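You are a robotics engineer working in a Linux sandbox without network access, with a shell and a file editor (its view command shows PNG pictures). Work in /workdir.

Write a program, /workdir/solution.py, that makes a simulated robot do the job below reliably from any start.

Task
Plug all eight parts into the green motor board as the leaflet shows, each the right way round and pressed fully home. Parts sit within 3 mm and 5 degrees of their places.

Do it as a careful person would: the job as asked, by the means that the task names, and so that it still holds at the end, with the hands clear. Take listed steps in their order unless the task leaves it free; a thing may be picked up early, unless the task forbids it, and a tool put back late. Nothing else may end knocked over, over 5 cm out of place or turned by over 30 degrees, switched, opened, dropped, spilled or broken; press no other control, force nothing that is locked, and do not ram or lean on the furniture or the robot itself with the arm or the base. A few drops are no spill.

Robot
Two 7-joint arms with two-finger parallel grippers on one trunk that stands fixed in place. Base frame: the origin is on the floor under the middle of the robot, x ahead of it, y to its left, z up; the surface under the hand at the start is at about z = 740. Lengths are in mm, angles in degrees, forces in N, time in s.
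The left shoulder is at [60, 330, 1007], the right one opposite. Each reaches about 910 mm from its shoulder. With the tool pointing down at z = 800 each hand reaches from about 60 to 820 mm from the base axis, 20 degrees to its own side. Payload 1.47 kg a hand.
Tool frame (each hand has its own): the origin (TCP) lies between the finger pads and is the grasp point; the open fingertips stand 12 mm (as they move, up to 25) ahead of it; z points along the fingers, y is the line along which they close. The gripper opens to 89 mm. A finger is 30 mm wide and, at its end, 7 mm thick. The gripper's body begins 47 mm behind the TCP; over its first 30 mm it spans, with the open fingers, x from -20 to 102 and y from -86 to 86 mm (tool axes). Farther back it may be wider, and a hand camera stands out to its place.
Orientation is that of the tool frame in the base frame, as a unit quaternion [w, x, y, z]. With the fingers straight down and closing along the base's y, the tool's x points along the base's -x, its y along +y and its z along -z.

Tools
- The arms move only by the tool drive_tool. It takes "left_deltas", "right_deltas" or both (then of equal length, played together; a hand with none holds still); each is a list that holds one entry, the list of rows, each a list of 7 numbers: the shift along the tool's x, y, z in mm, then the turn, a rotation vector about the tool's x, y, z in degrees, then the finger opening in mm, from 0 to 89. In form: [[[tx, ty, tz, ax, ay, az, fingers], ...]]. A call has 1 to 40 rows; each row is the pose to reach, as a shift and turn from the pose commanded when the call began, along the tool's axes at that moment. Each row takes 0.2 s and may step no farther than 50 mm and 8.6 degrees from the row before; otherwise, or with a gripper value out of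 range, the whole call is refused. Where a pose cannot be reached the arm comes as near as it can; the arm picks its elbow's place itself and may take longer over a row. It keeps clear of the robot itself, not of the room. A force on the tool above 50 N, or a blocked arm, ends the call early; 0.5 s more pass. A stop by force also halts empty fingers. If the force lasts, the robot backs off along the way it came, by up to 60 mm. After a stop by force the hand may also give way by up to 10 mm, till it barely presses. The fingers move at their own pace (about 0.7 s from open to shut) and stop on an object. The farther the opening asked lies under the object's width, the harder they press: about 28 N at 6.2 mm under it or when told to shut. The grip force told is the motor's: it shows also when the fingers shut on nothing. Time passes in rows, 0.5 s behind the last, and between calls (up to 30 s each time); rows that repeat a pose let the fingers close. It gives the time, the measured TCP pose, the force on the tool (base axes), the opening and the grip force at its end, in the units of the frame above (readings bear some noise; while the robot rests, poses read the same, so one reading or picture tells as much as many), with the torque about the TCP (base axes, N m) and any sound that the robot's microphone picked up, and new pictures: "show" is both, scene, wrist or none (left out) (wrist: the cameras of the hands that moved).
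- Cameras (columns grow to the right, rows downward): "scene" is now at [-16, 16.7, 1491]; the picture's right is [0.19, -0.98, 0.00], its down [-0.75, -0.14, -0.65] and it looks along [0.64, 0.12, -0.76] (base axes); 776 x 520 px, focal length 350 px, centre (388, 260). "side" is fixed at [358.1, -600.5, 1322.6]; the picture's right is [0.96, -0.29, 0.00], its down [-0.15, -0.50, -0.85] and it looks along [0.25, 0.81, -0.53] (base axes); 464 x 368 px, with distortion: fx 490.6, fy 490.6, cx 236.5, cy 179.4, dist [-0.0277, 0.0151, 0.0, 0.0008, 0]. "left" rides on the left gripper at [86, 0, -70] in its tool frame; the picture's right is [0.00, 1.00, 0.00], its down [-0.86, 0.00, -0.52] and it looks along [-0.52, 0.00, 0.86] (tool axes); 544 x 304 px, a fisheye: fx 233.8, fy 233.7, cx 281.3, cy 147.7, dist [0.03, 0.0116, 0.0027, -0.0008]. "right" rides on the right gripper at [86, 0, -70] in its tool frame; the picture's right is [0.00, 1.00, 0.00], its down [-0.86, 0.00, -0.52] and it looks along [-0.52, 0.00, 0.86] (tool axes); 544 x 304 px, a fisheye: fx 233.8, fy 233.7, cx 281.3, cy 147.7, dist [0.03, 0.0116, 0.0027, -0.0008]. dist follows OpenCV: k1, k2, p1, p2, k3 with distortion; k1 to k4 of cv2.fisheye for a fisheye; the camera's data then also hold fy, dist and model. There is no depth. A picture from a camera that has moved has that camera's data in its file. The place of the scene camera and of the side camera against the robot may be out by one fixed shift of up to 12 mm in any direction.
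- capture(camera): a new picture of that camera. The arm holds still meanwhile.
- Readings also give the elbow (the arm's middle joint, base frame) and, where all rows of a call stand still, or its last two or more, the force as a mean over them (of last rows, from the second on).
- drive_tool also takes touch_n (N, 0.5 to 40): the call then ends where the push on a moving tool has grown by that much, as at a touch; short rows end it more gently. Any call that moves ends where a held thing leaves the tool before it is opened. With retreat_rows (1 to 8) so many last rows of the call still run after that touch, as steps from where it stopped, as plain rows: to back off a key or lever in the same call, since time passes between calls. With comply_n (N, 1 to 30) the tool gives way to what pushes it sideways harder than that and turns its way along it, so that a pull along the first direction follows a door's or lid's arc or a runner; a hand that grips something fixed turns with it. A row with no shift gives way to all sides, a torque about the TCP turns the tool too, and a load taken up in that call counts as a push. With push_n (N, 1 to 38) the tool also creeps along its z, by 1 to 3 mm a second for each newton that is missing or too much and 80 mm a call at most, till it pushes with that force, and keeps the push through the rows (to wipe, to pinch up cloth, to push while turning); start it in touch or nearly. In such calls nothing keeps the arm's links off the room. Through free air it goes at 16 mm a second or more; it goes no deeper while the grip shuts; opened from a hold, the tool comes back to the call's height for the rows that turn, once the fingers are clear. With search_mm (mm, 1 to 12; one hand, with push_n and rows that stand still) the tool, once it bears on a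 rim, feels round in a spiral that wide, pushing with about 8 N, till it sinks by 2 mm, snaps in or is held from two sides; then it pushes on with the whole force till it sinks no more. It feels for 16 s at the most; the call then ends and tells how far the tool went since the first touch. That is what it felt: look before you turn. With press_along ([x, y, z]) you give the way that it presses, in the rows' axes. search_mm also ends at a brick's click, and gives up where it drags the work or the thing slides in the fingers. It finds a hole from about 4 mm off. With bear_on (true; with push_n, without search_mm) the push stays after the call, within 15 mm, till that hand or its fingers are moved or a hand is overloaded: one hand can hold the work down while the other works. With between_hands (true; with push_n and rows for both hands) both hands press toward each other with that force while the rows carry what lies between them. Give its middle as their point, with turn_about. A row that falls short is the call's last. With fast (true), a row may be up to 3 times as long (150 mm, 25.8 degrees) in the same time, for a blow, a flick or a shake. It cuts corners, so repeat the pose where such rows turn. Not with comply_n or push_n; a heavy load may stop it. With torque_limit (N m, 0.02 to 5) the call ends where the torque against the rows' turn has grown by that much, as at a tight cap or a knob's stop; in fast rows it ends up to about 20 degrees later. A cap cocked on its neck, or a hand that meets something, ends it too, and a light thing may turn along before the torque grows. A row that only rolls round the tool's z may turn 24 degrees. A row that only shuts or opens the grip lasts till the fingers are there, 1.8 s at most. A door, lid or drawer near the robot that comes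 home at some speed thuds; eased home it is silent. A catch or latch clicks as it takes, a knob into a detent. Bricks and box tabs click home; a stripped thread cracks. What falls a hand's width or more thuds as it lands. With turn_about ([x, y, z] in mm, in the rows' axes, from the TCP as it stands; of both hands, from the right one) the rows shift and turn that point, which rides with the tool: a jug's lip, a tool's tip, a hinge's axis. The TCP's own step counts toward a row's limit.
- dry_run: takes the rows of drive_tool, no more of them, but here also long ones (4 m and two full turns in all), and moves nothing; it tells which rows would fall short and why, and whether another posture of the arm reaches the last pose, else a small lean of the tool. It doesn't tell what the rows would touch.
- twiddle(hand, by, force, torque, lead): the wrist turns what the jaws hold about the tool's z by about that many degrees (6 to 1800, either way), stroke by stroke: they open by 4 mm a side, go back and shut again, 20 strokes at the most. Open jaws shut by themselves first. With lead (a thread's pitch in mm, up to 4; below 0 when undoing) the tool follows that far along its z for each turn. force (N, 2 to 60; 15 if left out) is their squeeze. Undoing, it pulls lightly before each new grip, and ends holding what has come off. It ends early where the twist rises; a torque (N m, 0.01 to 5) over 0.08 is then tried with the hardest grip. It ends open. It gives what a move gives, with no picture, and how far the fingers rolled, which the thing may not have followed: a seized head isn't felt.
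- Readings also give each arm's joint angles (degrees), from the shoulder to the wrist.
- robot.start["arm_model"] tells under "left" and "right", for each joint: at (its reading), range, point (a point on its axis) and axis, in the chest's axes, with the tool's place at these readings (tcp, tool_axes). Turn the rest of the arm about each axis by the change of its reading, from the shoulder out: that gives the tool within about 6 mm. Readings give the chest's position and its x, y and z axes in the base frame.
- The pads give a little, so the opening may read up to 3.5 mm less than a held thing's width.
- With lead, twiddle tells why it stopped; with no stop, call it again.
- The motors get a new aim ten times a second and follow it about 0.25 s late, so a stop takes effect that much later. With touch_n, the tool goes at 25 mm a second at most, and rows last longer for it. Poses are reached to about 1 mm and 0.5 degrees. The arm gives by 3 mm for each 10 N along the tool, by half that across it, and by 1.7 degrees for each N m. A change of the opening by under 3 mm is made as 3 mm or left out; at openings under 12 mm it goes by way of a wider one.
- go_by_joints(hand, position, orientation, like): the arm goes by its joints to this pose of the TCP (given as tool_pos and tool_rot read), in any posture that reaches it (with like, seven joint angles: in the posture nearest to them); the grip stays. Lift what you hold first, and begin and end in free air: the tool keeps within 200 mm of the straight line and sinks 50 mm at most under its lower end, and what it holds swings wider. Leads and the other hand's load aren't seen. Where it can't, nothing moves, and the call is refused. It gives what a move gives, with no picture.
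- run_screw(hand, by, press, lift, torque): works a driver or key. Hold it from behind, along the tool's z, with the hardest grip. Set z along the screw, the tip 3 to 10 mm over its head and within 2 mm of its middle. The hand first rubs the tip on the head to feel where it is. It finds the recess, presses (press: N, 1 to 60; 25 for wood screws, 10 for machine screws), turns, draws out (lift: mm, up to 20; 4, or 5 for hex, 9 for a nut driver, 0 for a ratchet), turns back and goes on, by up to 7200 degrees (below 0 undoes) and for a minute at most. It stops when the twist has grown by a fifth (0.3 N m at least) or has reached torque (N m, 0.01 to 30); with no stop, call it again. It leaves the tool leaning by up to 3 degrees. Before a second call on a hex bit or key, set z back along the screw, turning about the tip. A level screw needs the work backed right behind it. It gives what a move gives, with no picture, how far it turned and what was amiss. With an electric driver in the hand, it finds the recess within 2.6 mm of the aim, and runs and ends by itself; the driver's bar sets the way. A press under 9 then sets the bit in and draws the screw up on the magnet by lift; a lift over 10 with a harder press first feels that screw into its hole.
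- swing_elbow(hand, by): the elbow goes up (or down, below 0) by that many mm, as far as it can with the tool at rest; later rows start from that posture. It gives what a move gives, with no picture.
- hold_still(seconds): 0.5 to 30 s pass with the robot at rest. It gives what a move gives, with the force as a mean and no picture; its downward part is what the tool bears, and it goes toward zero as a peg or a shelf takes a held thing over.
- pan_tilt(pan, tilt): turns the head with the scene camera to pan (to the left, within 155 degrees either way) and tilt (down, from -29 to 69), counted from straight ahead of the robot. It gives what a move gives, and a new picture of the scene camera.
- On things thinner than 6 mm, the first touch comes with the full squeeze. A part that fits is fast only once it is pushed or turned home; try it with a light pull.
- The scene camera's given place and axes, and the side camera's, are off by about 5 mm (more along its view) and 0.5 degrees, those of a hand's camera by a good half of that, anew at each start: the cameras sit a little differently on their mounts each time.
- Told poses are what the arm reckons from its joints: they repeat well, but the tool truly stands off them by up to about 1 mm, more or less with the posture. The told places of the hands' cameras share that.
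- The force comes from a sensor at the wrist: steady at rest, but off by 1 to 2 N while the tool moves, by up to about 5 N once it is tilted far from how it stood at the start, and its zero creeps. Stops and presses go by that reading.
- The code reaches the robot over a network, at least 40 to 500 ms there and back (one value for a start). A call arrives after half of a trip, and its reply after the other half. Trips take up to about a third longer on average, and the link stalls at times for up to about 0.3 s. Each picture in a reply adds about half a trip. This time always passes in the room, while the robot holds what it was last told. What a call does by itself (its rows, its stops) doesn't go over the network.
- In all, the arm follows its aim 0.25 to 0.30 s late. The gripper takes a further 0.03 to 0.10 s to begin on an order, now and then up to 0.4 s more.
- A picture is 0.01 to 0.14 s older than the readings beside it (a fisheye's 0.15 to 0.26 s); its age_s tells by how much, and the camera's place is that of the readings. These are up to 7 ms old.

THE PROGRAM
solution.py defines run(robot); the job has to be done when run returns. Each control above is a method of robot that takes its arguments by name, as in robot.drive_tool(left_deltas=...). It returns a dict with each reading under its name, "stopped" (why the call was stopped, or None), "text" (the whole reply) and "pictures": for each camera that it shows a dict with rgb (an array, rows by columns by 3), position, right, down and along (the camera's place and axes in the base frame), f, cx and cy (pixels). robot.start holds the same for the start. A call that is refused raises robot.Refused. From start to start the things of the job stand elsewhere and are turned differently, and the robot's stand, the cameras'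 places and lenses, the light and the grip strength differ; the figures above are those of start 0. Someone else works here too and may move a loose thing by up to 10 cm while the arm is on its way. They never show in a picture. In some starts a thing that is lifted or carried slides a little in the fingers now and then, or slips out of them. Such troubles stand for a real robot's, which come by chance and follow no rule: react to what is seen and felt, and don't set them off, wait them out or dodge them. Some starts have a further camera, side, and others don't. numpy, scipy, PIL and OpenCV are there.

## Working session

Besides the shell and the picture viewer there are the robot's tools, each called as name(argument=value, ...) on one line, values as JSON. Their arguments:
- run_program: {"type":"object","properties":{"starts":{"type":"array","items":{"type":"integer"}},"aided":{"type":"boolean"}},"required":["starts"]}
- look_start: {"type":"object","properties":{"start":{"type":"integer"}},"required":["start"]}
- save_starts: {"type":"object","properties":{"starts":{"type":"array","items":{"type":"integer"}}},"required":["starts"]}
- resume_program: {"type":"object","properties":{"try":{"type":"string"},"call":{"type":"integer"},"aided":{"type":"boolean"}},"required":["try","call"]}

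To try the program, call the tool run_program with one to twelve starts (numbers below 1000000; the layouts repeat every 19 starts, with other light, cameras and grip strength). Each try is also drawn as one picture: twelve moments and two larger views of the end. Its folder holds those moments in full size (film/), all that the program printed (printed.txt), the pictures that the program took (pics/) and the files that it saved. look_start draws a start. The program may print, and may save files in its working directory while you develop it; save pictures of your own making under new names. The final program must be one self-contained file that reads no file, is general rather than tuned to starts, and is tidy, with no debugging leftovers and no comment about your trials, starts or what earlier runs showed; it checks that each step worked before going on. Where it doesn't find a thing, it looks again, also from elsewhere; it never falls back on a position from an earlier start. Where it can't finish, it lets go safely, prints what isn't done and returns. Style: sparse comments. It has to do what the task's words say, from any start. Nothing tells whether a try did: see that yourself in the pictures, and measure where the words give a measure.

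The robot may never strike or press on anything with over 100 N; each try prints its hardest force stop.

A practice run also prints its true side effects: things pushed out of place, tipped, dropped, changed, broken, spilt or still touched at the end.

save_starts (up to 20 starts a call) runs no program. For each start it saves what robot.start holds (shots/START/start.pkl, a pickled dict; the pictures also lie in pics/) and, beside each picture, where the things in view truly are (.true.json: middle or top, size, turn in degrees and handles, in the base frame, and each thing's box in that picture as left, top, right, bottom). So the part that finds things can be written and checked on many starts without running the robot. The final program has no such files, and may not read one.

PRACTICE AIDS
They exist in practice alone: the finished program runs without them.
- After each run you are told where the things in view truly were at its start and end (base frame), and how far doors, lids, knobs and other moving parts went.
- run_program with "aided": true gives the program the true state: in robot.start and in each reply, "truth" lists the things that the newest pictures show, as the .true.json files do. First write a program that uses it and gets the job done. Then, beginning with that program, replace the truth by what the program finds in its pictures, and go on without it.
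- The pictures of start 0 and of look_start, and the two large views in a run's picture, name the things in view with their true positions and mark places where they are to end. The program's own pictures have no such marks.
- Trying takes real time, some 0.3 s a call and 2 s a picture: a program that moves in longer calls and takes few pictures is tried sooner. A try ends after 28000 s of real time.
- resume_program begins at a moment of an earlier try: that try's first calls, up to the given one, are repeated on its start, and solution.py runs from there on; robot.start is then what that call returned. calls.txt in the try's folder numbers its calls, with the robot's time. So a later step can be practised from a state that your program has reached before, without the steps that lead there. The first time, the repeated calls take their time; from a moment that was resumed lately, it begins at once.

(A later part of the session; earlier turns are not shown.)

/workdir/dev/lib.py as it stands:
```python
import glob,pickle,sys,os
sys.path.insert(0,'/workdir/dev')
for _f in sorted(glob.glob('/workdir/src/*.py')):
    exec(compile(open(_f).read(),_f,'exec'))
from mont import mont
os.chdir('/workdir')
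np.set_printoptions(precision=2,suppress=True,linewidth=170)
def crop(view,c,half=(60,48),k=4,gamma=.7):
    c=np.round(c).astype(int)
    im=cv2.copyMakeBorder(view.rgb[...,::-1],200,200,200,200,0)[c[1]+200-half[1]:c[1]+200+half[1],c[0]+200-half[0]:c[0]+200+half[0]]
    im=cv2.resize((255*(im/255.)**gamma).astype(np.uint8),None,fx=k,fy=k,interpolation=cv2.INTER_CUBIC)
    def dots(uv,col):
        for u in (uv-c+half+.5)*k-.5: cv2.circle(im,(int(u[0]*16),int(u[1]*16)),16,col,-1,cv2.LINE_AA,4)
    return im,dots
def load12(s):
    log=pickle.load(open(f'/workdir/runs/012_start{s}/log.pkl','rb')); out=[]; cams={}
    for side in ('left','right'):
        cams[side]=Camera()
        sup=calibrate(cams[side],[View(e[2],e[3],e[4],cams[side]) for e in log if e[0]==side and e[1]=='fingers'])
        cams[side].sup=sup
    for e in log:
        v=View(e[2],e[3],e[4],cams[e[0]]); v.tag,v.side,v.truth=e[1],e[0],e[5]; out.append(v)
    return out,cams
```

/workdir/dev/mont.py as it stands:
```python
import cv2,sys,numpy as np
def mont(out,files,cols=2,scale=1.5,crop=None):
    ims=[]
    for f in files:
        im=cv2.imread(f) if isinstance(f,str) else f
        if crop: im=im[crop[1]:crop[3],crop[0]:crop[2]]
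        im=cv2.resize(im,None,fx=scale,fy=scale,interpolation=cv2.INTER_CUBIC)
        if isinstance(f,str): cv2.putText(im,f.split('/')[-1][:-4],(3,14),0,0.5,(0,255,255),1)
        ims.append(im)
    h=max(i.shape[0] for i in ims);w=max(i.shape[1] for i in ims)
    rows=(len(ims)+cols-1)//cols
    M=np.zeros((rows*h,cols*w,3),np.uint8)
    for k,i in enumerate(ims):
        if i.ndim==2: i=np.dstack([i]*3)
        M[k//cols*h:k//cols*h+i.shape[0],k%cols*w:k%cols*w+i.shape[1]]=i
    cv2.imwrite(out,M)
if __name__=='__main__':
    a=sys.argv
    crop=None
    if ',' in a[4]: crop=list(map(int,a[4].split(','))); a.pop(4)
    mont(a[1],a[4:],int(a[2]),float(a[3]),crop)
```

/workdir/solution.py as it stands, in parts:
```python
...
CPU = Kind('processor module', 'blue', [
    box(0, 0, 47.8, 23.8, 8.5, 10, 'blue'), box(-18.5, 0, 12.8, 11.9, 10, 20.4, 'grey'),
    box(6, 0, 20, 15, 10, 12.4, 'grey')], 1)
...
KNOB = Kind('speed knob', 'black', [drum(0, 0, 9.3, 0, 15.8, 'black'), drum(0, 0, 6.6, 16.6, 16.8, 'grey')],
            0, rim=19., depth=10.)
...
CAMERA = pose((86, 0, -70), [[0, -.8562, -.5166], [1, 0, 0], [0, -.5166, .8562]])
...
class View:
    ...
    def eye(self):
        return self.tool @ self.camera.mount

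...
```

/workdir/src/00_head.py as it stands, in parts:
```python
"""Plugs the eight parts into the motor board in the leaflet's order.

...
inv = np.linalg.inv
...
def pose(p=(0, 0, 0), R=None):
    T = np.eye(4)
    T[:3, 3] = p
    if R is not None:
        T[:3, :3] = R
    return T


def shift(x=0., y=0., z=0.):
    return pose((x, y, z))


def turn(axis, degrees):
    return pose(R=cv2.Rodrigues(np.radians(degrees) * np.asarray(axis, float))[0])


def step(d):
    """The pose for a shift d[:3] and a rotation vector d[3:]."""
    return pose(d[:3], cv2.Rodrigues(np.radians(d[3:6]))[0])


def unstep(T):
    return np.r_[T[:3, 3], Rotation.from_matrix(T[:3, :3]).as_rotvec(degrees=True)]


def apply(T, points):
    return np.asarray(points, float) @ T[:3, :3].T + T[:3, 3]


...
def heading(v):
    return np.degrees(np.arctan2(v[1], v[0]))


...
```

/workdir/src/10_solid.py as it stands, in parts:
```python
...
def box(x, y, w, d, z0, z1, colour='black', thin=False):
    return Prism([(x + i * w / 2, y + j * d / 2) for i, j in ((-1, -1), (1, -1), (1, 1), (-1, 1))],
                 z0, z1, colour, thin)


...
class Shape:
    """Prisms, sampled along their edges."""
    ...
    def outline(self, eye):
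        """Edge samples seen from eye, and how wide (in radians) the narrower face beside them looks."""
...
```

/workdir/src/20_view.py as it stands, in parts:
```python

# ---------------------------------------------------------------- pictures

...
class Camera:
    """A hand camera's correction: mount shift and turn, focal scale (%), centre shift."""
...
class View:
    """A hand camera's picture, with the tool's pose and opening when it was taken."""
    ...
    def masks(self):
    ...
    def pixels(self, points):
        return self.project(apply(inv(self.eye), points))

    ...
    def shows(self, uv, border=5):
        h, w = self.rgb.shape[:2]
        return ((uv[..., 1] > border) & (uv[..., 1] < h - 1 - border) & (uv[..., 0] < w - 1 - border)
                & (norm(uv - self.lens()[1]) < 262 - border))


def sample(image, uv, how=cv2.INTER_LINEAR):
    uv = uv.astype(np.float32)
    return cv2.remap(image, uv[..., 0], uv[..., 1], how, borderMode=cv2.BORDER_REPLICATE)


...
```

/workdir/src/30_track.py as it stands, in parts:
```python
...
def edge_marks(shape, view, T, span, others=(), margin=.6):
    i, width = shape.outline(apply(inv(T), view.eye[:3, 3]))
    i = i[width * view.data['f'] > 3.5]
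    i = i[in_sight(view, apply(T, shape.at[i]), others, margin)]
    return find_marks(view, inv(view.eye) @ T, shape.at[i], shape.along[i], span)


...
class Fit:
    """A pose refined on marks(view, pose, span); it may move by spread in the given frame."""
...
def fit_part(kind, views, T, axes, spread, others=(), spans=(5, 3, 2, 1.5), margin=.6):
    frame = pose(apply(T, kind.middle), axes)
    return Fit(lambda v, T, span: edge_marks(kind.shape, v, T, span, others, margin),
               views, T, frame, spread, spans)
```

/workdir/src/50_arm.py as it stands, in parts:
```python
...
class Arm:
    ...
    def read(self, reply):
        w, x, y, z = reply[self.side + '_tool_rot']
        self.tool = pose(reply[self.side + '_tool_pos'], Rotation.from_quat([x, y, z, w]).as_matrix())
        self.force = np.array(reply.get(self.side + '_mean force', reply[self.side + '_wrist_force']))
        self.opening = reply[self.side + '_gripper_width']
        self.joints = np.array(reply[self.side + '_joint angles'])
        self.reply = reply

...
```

```bash
cd /workdir; export OMP_NUM_THREADS=1 OPENBLAS_NUM_THREADS=1
cat > dev/t2.py <<'E'
from lib import *
ims=[]
for s in (0,6,7,8,13,14,15,16):
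    V,c=load12(s)
    print(s,[(k,c[k].error.round(2),round(c[k].sup,2),c[k].white.round(2)) for k in c])
    tv=[v for v in V if v.tag=='tray']
    if s==14:
        for v in tv: print([ (t['centre']) for t in v.truth if t['name'] in('relay','module board')])
    if s in (13,7):
      for i in (2,3,5):
        v=tv[i]; t=[t for v in tv for t in v.truth if t['name']=='relay']
        c=np.int32(v.pixels(np.array(t[0]['centre'])))
        ims.append(crop(v,c,(40,40),3,1)[0])
        m=np.zeros_like(v.rgb); m[v.masks['tray'],0]=255; m[v.masks['orange'],1]=200; m[v.masks['pin'],2]=255
        ims.append(cv2.resize(cv2.copyMakeBorder(m,50,50,50,50,0)[c[1]+10:c[1]+90,c[0]+10:c[0]+90],None,fx=3,fy=3,interpolation=0))
        hsv=cv2.cvtColor((v.soft/v.camera.white).astype(np.float32),cv2.COLOR_RGB2HSV); print(hsv[c[1],c[0]])
    if s in (8,): big=[cv2.resize(tv[i].rgb[...,::-1],None,fx=1.32,fy=1.32,interpolation=cv2.INTER_CUBIC) for i in (2,4)]
mont('v/a.png',ims,6,1); a=cv2.imread('v/a.png'); b=np.hstack(big); b=cv2.resize(b,(a.shape[1],b.shape[0])); cv2.imwrite('v/a.png',np.vstack([a,b]))
E
python3 dev/t2.py
```

```text
0 [('left', array([ 2.29, -0.79,  2.15,  0.02, -0.13,  0.18,  0.19, -0.68, -0.17]), np.float64(1.0), array([1.07, 1.05, 0.88])), ('right', array([-0.18,  1.11,  0.65, -0.01, -0.17,  0.09,  0.19, -0.63, -0.19]), np.float64(1.0), array([1.06, 1.06, 0.88]))]
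6 [('left', array([ 0.35, -3.39, -0.73,  0.03, -0.15,  0.03,  0.2 , -0.65, -0.17]), np.float64(1.0), array([1.02, 1.04, 0.94])), ('right', array([ 1.21,  2.86, -2.15,  0.04, -0.23, -0.02,  0.2 , -0.58, -0.19]), np.float64(1.0), array([1.08, 1.03, 0.89]))]
7 [('left', array([-0.53,  3.14,  1.59,  0.1 , -0.06,  0.15,  0.2 , -0.75, -0.15]), np.float64(1.0), array([1.  , 1.06, 0.94])), ('right', array([-2.57,  1.74, -1.57, -0.09, -0.09, -0.  ,  0.19, -0.71, -0.22]), np.float64(1.0), array([1.04, 1.05, 0.91]))]
[ 22.61   0.7  210.53]
[ 25.12   0.63 211.95]
[ 23.95   0.64 244.26]
8 [('left', array([-1.28, -3.99,  2.49,  0.03, -0.07,  0.21,  0.2 , -0.74, -0.15]), np.float64(1.0), array([1.01, 1.03, 0.96])), ('right', array([ 1.17, -1.79, -4.77, -0.04, -0.03,  0.17,  0.19, -0.75, -0.2 ]), np.float64(1.0), array([0.97, 1.03, 0.99]))]
13 [('left', array([-1.2 , -1.19, -3.73,  0.03, -0.22, -0.29,  0.2 , -0.6 , -0.18]), np.float64(1.0), array([1.03, 1.02, 0.95])), ('right', array([-2.06, -1.81, -2.71,  0.01, -0.18, -0.05,  0.19, -0.63, -0.16]), np.float64(1.0), array([1.01, 1.02, 0.97]))]
[ 28.12   0.53 250.27]
[ 19.24   0.88 198.81]
[ 20.74   0.73 238.34]
14 [('left', array([ 3.21,  0.23, -2.06,  0.  , -0.03,  0.1 ,  0.19, -0.77, -0.17]), np.float64(1.0), array([1.04, 1.04, 0.92])), ('right', array([ 0.83, -0.83,  8.87, -0.02, -0.11,  0.09,  0.19, -0.69, -0.17]), np.float64(1.0), array([1.04, 1.04, 0.92]))]
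[[594.0, -130.0, 767.0], [590.0, -185.0, 749.0]]
[[594.0, -130.0, 767.0], [590.0, -185.0, 749.0]]
[[594.0, -130.0, 767.0], [590.0, -185.0, 749.0]]
[[594.0, -130.0, 767.0], [590.0, -185.0, 749.0]]
[[594.0, -130.0, 767.0], [590.0, -185.0, 749.0]]
[[594.0, -130.0, 767.0], [590.0, -185.0, 749.0]]
15 [('left', array([-1.2 , -2.08,  1.22,  0.08, -0.09,  0.08,  0.19, -0.69, -0.14]), np.float64(0.99), array([1.02, 1.05, 0.94])), ('right', array([-0.32, -3.78,  1.35, -0.08, -0.1 , -0.19,  0.19, -0.71, -0.21]), np.float64(1.0), array([1.04, 1.04, 0.91]))]
16 [('left', array([-1.32, -0.35, -1.59, -0.04, -0.17,  0.12,  0.19, -0.64, -0.19]), np.float64(1.0), array([1.02, 1.05, 0.93])), ('right', array([-0.9 ,  0.74,  1.67,  0.  , -0.1 , -0.03,  0.19, -0.7 , -0.17]), np.float64(1.0), array([1.  , 1.06, 0.94]))]
```

View /workdir/v/a.png

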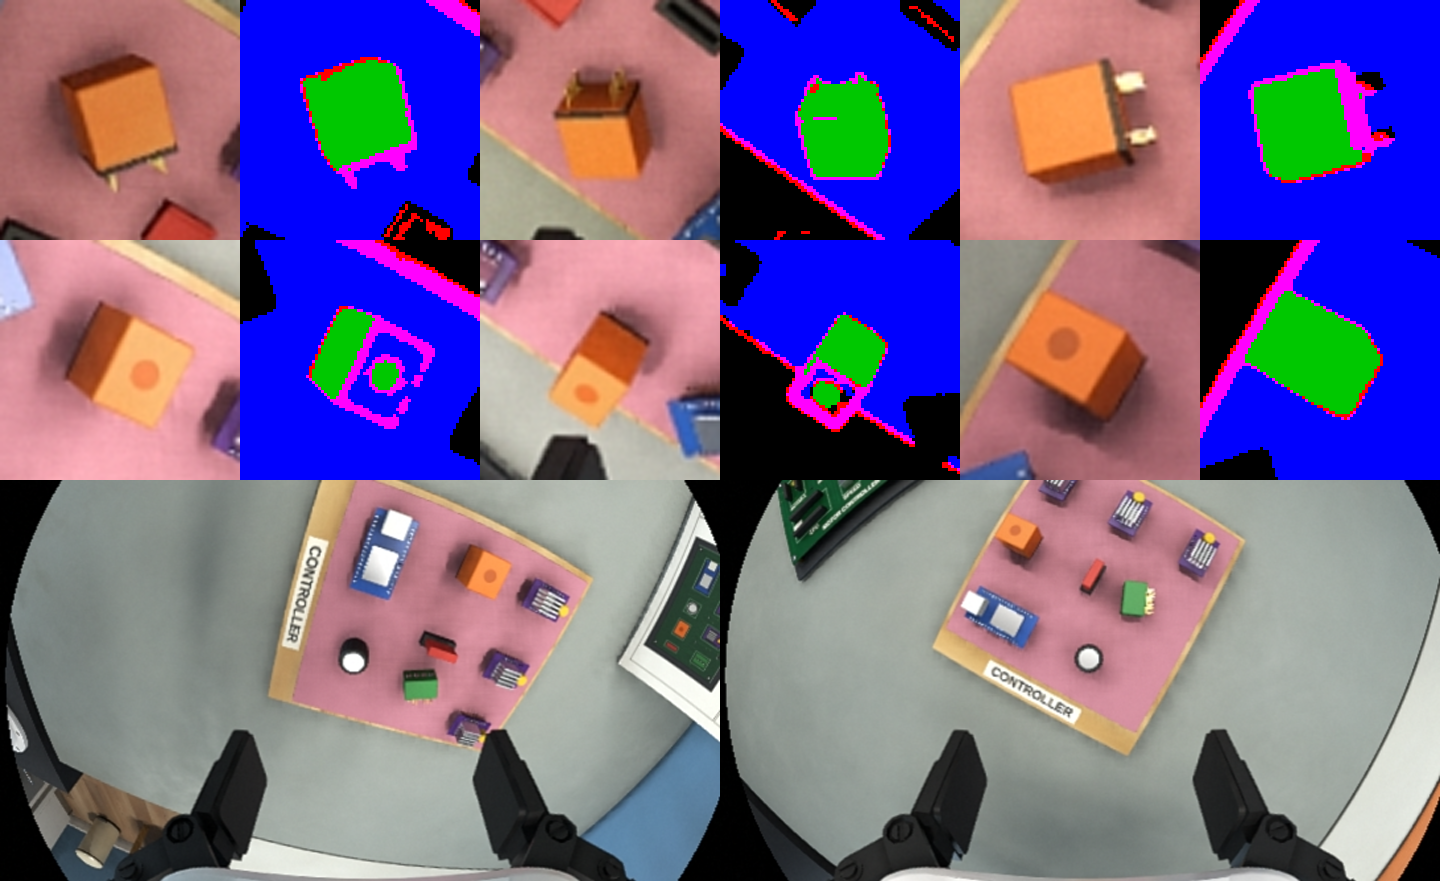

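```bash
cd /workdir; export OMP_NUM_THREADS=1 OPENBLAS_NUM_THREADS=1
cat > dev/t2.py <<'E'
from lib import *
for s in (14,6,0):
    V,c=load12(s)
    tv=[v for v in V if v.tag=='tray']
    th={t['name']:t for v in tv for t in v.truth}
    print(s)
    for v in tv:
        out=[]
        for kind in (CPU,KNOB):
            t=th[kind.name]; P=shift(*t['centre'][:2],752)@turn(Z,t['yaw'])
            f=fit_part(kind,[v],P,np.eye(3),(4,4,.1,.1,.1,3),spans=(8,6,4,3,2,1.5)); out+=[f.moved[[0,1,5]].round(1),round(f.support,2)]
        print('  ',v.tool[:3,3].round(0),round(heading(v.tool[:,0])),out)
    log=pickle.load(open(f'/workdir/runs/012_start{s}/log.pkl','rb'))
    for e in log:
        if e[0]=='right' and e[1]=='fingers':
            d=e[2]; E=pose(d['position'],np.transpose([d['right'],d['down'],d['along']])); print('   open',e[4],unstep(inv(CAMERA)@inv(e[3])@E).round(2),d['f'],d['cx'],d['cy'])
E
python3 dev/t2.py
```

```text
14
   [ 590. -185.  902.] 16 [array([ 1. ,  1. , -1.1]), 0.87, array([ 0.9, -0.1,  0.6]), 0.89]
   [ 523. -204.  862.] 15 [array([ 2.2,  1.1, -0.5]), 0.84, array([ 1.5, -0.4, -2. ]), 0.92]
   [ 551. -195.  862.] 95 [array([ 3. , -0.1, -0.5]), 0.94, array([ 2.2, -1.4,  2.4]), 0.85]
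   [ 552. -196.  862.] -65 [array([ 2.5,  2.7, -1.3]), 0.79, array([1.7, 1.1, 5.8]), 0.85]
   [ 503. -209.  862.] 15 [array([ 3.4,  1. , -0.6]), 0.98, array([ 2.6, -0.6,  9.4]), 0.96]
   [ 532. -201.  822.] 15 [array([ 2.7,  0.4, -0.9]), 0.93, array([ 1.8, -1.3, -7.7]), 0.62]
   open 88.8 [-0.57  0.17 -0.16  0.01  0.01 -0.04] 233.8 281.3 147.7
   open 34.8 [-0.57  0.17 -0.16  0.01  0.01 -0.04] 233.8 281.3 147.7
6
   [585. -35. 902.] 29 [array([0.8, 0.4, 0.4]), 0.82, array([-0. ,  0.2,  0.6]), 0.82]
   [524. -70. 862.] 29 [array([0.9, 0.6, 0.3]), 0.84, array([0.1, 0.5, 1.9]), 0.92]
   [550. -55. 862.] 109 [array([ 0.9,  0.6, -0.3]), 0.94, array([ 0.4,  0.2, -6.1]), 0.89]
   [550. -54. 862.] -51 [array([1. , 1.3, 2.2]), 0.77, array([-0.2,  1.1,  2. ]), 0.89]
   [507. -79. 862.] 29 [array([ 1.9,  0.5, -0.1]), 0.97, array([ 1. ,  0.3, -5.6]), 0.98]
   [533. -65. 822.] 29 [array([ 1.6,  0.6, -0.1]), 0.95, array([ 0.9,  0.4, -0.3]), 1.0]
   open 88.8 [ 0.69  0.03 -0.45 -0.05 -0.06  0.06] 233.8 281.3 147.7
   open 34.8 [ 0.69  0.03 -0.45 -0.05 -0.06  0.06] 233.8 281.3 147.7
0
   [595. -80. 902.] 25 [array([-0.1, -0.9, -1.3]), 0.81, array([ 0.2,  0.2, -1.2]), 0.77]
   [ 532. -110.  862.] 25 [array([ 0.2, -1. ,  0.4]), 0.88, array([ 0.1,  0.3, -1.9]), 0.89]
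   [559. -97. 862.] 105 [array([ 0.1, -0.9,  0.1]), 0.98, array([0. , 0.2, 2.3]), 0.88]
   [559. -97. 862.] -55 [array([ 0.4, -1.4,  0.8]), 0.78, array([ 0.2, -0.2, -1.1]), 0.92]
   [ 514. -118.  862.] 25 [array([ 0. , -1.2,  0.3]), 0.93, array([ 0.1,  0.1, -1. ]), 1.0]
   [ 541. -106.  822.] 25 [array([-0.1, -0.9,  0.1]), 0.97, array([-0.1,  0.3, -0.8]), 0.92]
   open 88.7 [-0.29  0.33 -0.15 -0.06  0.04 -0.02] 233.8 281.3 147.7
   open 34.7 [-0.29  0.33 -0.15 -0.06  0.04 -0.01] 233.8 281.3 147.7
```

```bash
cd /workdir; export OMP_NUM_THREADS=1 OPENBLAS_NUM_THREADS=1
cat > dev/t2.py <<'E'
from lib import *
V,c=load12(8)
tv=[v for v in V if v.tag=='tray']
t=[t for t in tv[0].truth if t['name']=='module board'][0]
T=shift(*t['centre'][:2],752)@turn(Z,t['yaw'])
ims=[]
def shape(h,w,d,o): return Shape([box(0,0,170,190,-12,h-12),box(0,o,w,d,h-12,0),box(0,5,8.5,22.5,0,6)],3)
best=[]
for h in (6,8,10):
  for w in (162,164,166):
    for d,o in ((166,8),(168,8),(170,6),(170,8),(172,6),(172,7),(174,5),(174,6),(176,5)):
        S=shape(h,w,d,o)
        f=Fit(lambda v,T,span:edge_marks(S,v,T,span),tv[2:],T,T,(2,2,1,.1,.1,1),(3,1.5))
        best.append((f.support,h,w,d,o,f.moved.round(1)))
best.sort(key=lambda b:-b[0])
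for b in best[:6]: print(b)
S=shape(*best[0][1:5]); T=T@step(best[0][5])
for v in (tv[2],tv[3],tv[4],tv[5]):
    im,dots=crop(v,(280,140),(150,130),2.6,1)
    i,_=S.outline(apply(inv(T),v.eye[:3,3])); dots(v.pixels(apply(T,S.at[i])),(255,0,0)); ims.append(im)
mont('v/a.png',ims,2,1)
E
python3 dev/t2.py
```

```text
(0.7362520021356114, 10, 162, 168, 8, array([-0.5,  0.1, -2.6,  0.1,  0. ,  0. ]))
(0.7056323060573858, 10, 162, 170, 8, array([-0.5,  0.7, -2.7, -0.2, -0. ,  0. ]))
(0.704225352112676, 8, 166, 166, 8, array([-0.3, -0.2, -0.5,  0.2,  0.2,  0. ]))
(0.6878674505611972, 8, 162, 166, 8, array([-0.3, -0.2, -0.5,  0.3,  0.1,  0. ]))
(0.6723133933298041, 10, 162, 172, 6, array([-0.4,  0.2, -2.6,  0.1,  0.1,  0. ]))
(0.671451355661882, 10, 162, 170, 6, array([-0.5,  0.2, -2.5,  0.1,  0. ,  0.1]))
```

View /workdir/v/a.png

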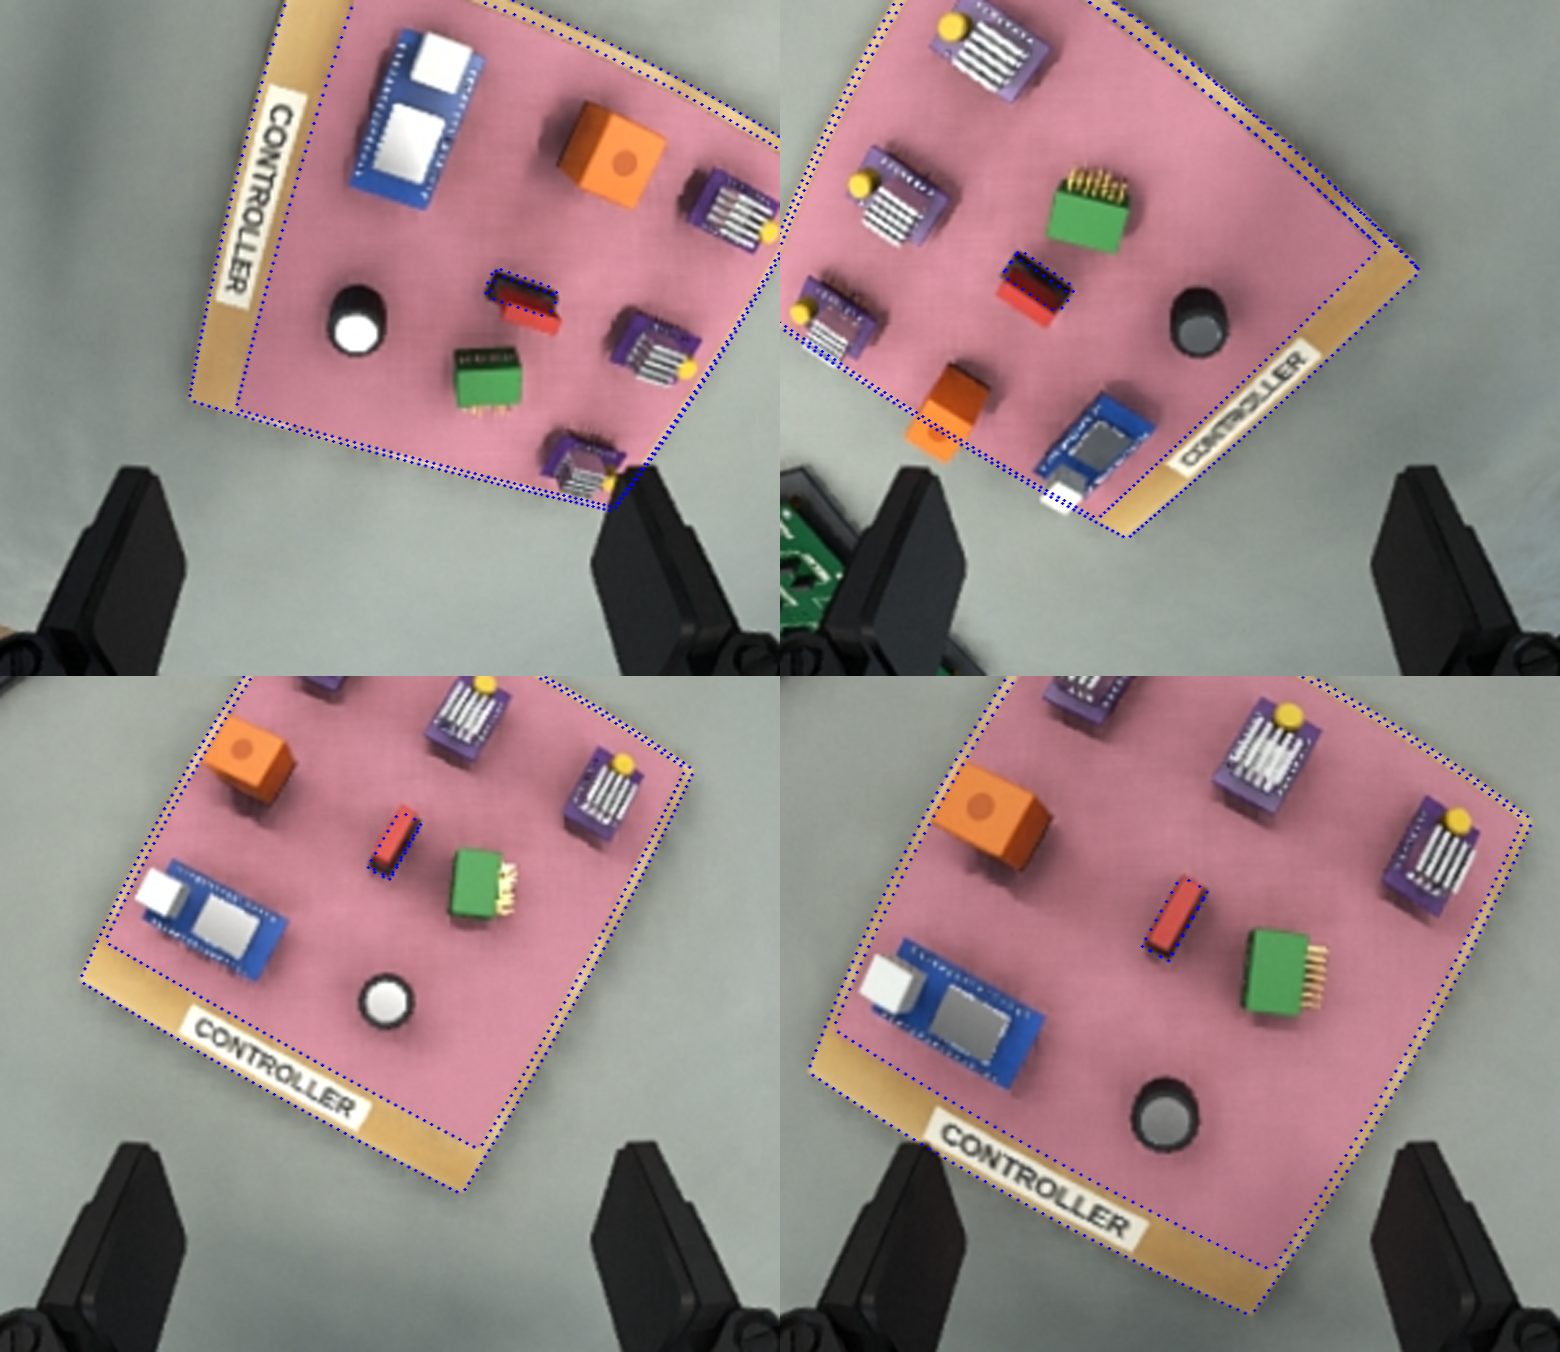

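```bash
cd /workdir; export OMP_NUM_THREADS=1 OPENBLAS_NUM_THREADS=1
cat > dev/t2.py <<'E'
from lib import *
def shape(h,w,y0,y1): return Shape([box(0,0,170,190,-12,h-12),box(0,(y0+y1)/2,w,y1-y0,h-12,0),box(0,5,8.5,22.5,0,6)],5)
D=[]
for s in (8,0,13,16):
    V,c=load12(s)
    tv=[v for v in V if v.tag=='tray']
    t=[t for t in tv[0].truth if t['name']=='module board'][0]
    D.append((tv[1:],shift(*t['centre'][:2],752)@turn(Z,t['yaw'])))
def score(p):
    S=shape(*p); tot=0
    for vs,T in D:
        f=Fit(lambda v,T,span:edge_marks(S,v,T,span),vs,T,T,(2,2,.01,.01,.01,1),(3,1.5)); tot+=f.support
    return tot/len(D)
p=np.array([8,162,-75,91.]); b=score(p)
for st in (2,1,1,.5):
    for i in range(4):
        for k in (-1,1):
            q=p.copy(); q[i]+=k*st; sc=score(q)
            if sc>b: p,b=q,sc; break
    print(p,b)
E
python3 dev/t2.py
```

```text
[  8. 160. -75.  89.] 0.6908746097151987
[  8. 159. -75.  90.] 0.7216183584138811
[  8. 159. -75.  90.] 0.7216183584138811
[  8. 159. -75.  90.] 0.7216183584138811
```

```bash
cd /workdir; export OMP_NUM_THREADS=1 OPENBLAS_NUM_THREADS=1
cat > dev/t2.py <<'E'
from lib import *
import json
ims=[]
for s in range(19):
    st=pickle.load(open(f'shots/{s}/start.pkl','rb')); th={t['name']:t for t in json.load(open(f'shots/{s}/pics/000_scene.true.json'))['things']}
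    c=4.
    grid=np.dstack(np.meshgrid(np.arange(250,1250,c),np.arange(600,-400,-c),[740.]))
    acc=np.zeros((250,250,3),np.uint8)
    for side in ('right','left'):
        w,x,y,z=st[side+'_tool_rot']; T=pose(st[side+'_tool_pos'],Rotation.from_quat([x,y,z,w]).as_matrix())
        v=View(st['pictures'][side],T,89,Camera()); uv=v.pixels(grid); ok=(sample(np.float32(v.clear),uv)*v.shows(uv))>.5
        acc[ok]=sample(v.rgb,uv)[ok][:,::-1]
    d=st['pictures']['scene']; q=grid-d['position']; uv=np.dstack([q@d['right'],q@d['down']])/(q@d['along'])[...,None]*d['f']+(d['cx'],d['cy'])
    acc=np.ascontiguousarray(sample(d['rgb'],uv)[...,::-1])
    for x in range(300,1250,100): cv2.line(acc,(int((x-250)/c),0),(int((x-250)/c),6 if x%500 else 14),(0,255,255))
    b=th['motor board']['centre']; t=th['module board']['centre']
    cv2.rectangle(acc,(int((b[0]+170-250)/c),int((600-b[1]-170)/c)),(249,int((600-b[1]+170)/c)),(0,0,255))
    cv2.putText(acc,str(s),(3,240),0,.6,(0,255,255)); ims.append(acc)
mont('v/a.png',ims,5,1.3)
E
python3 dev/t2.py
```

```text
(no output)
```

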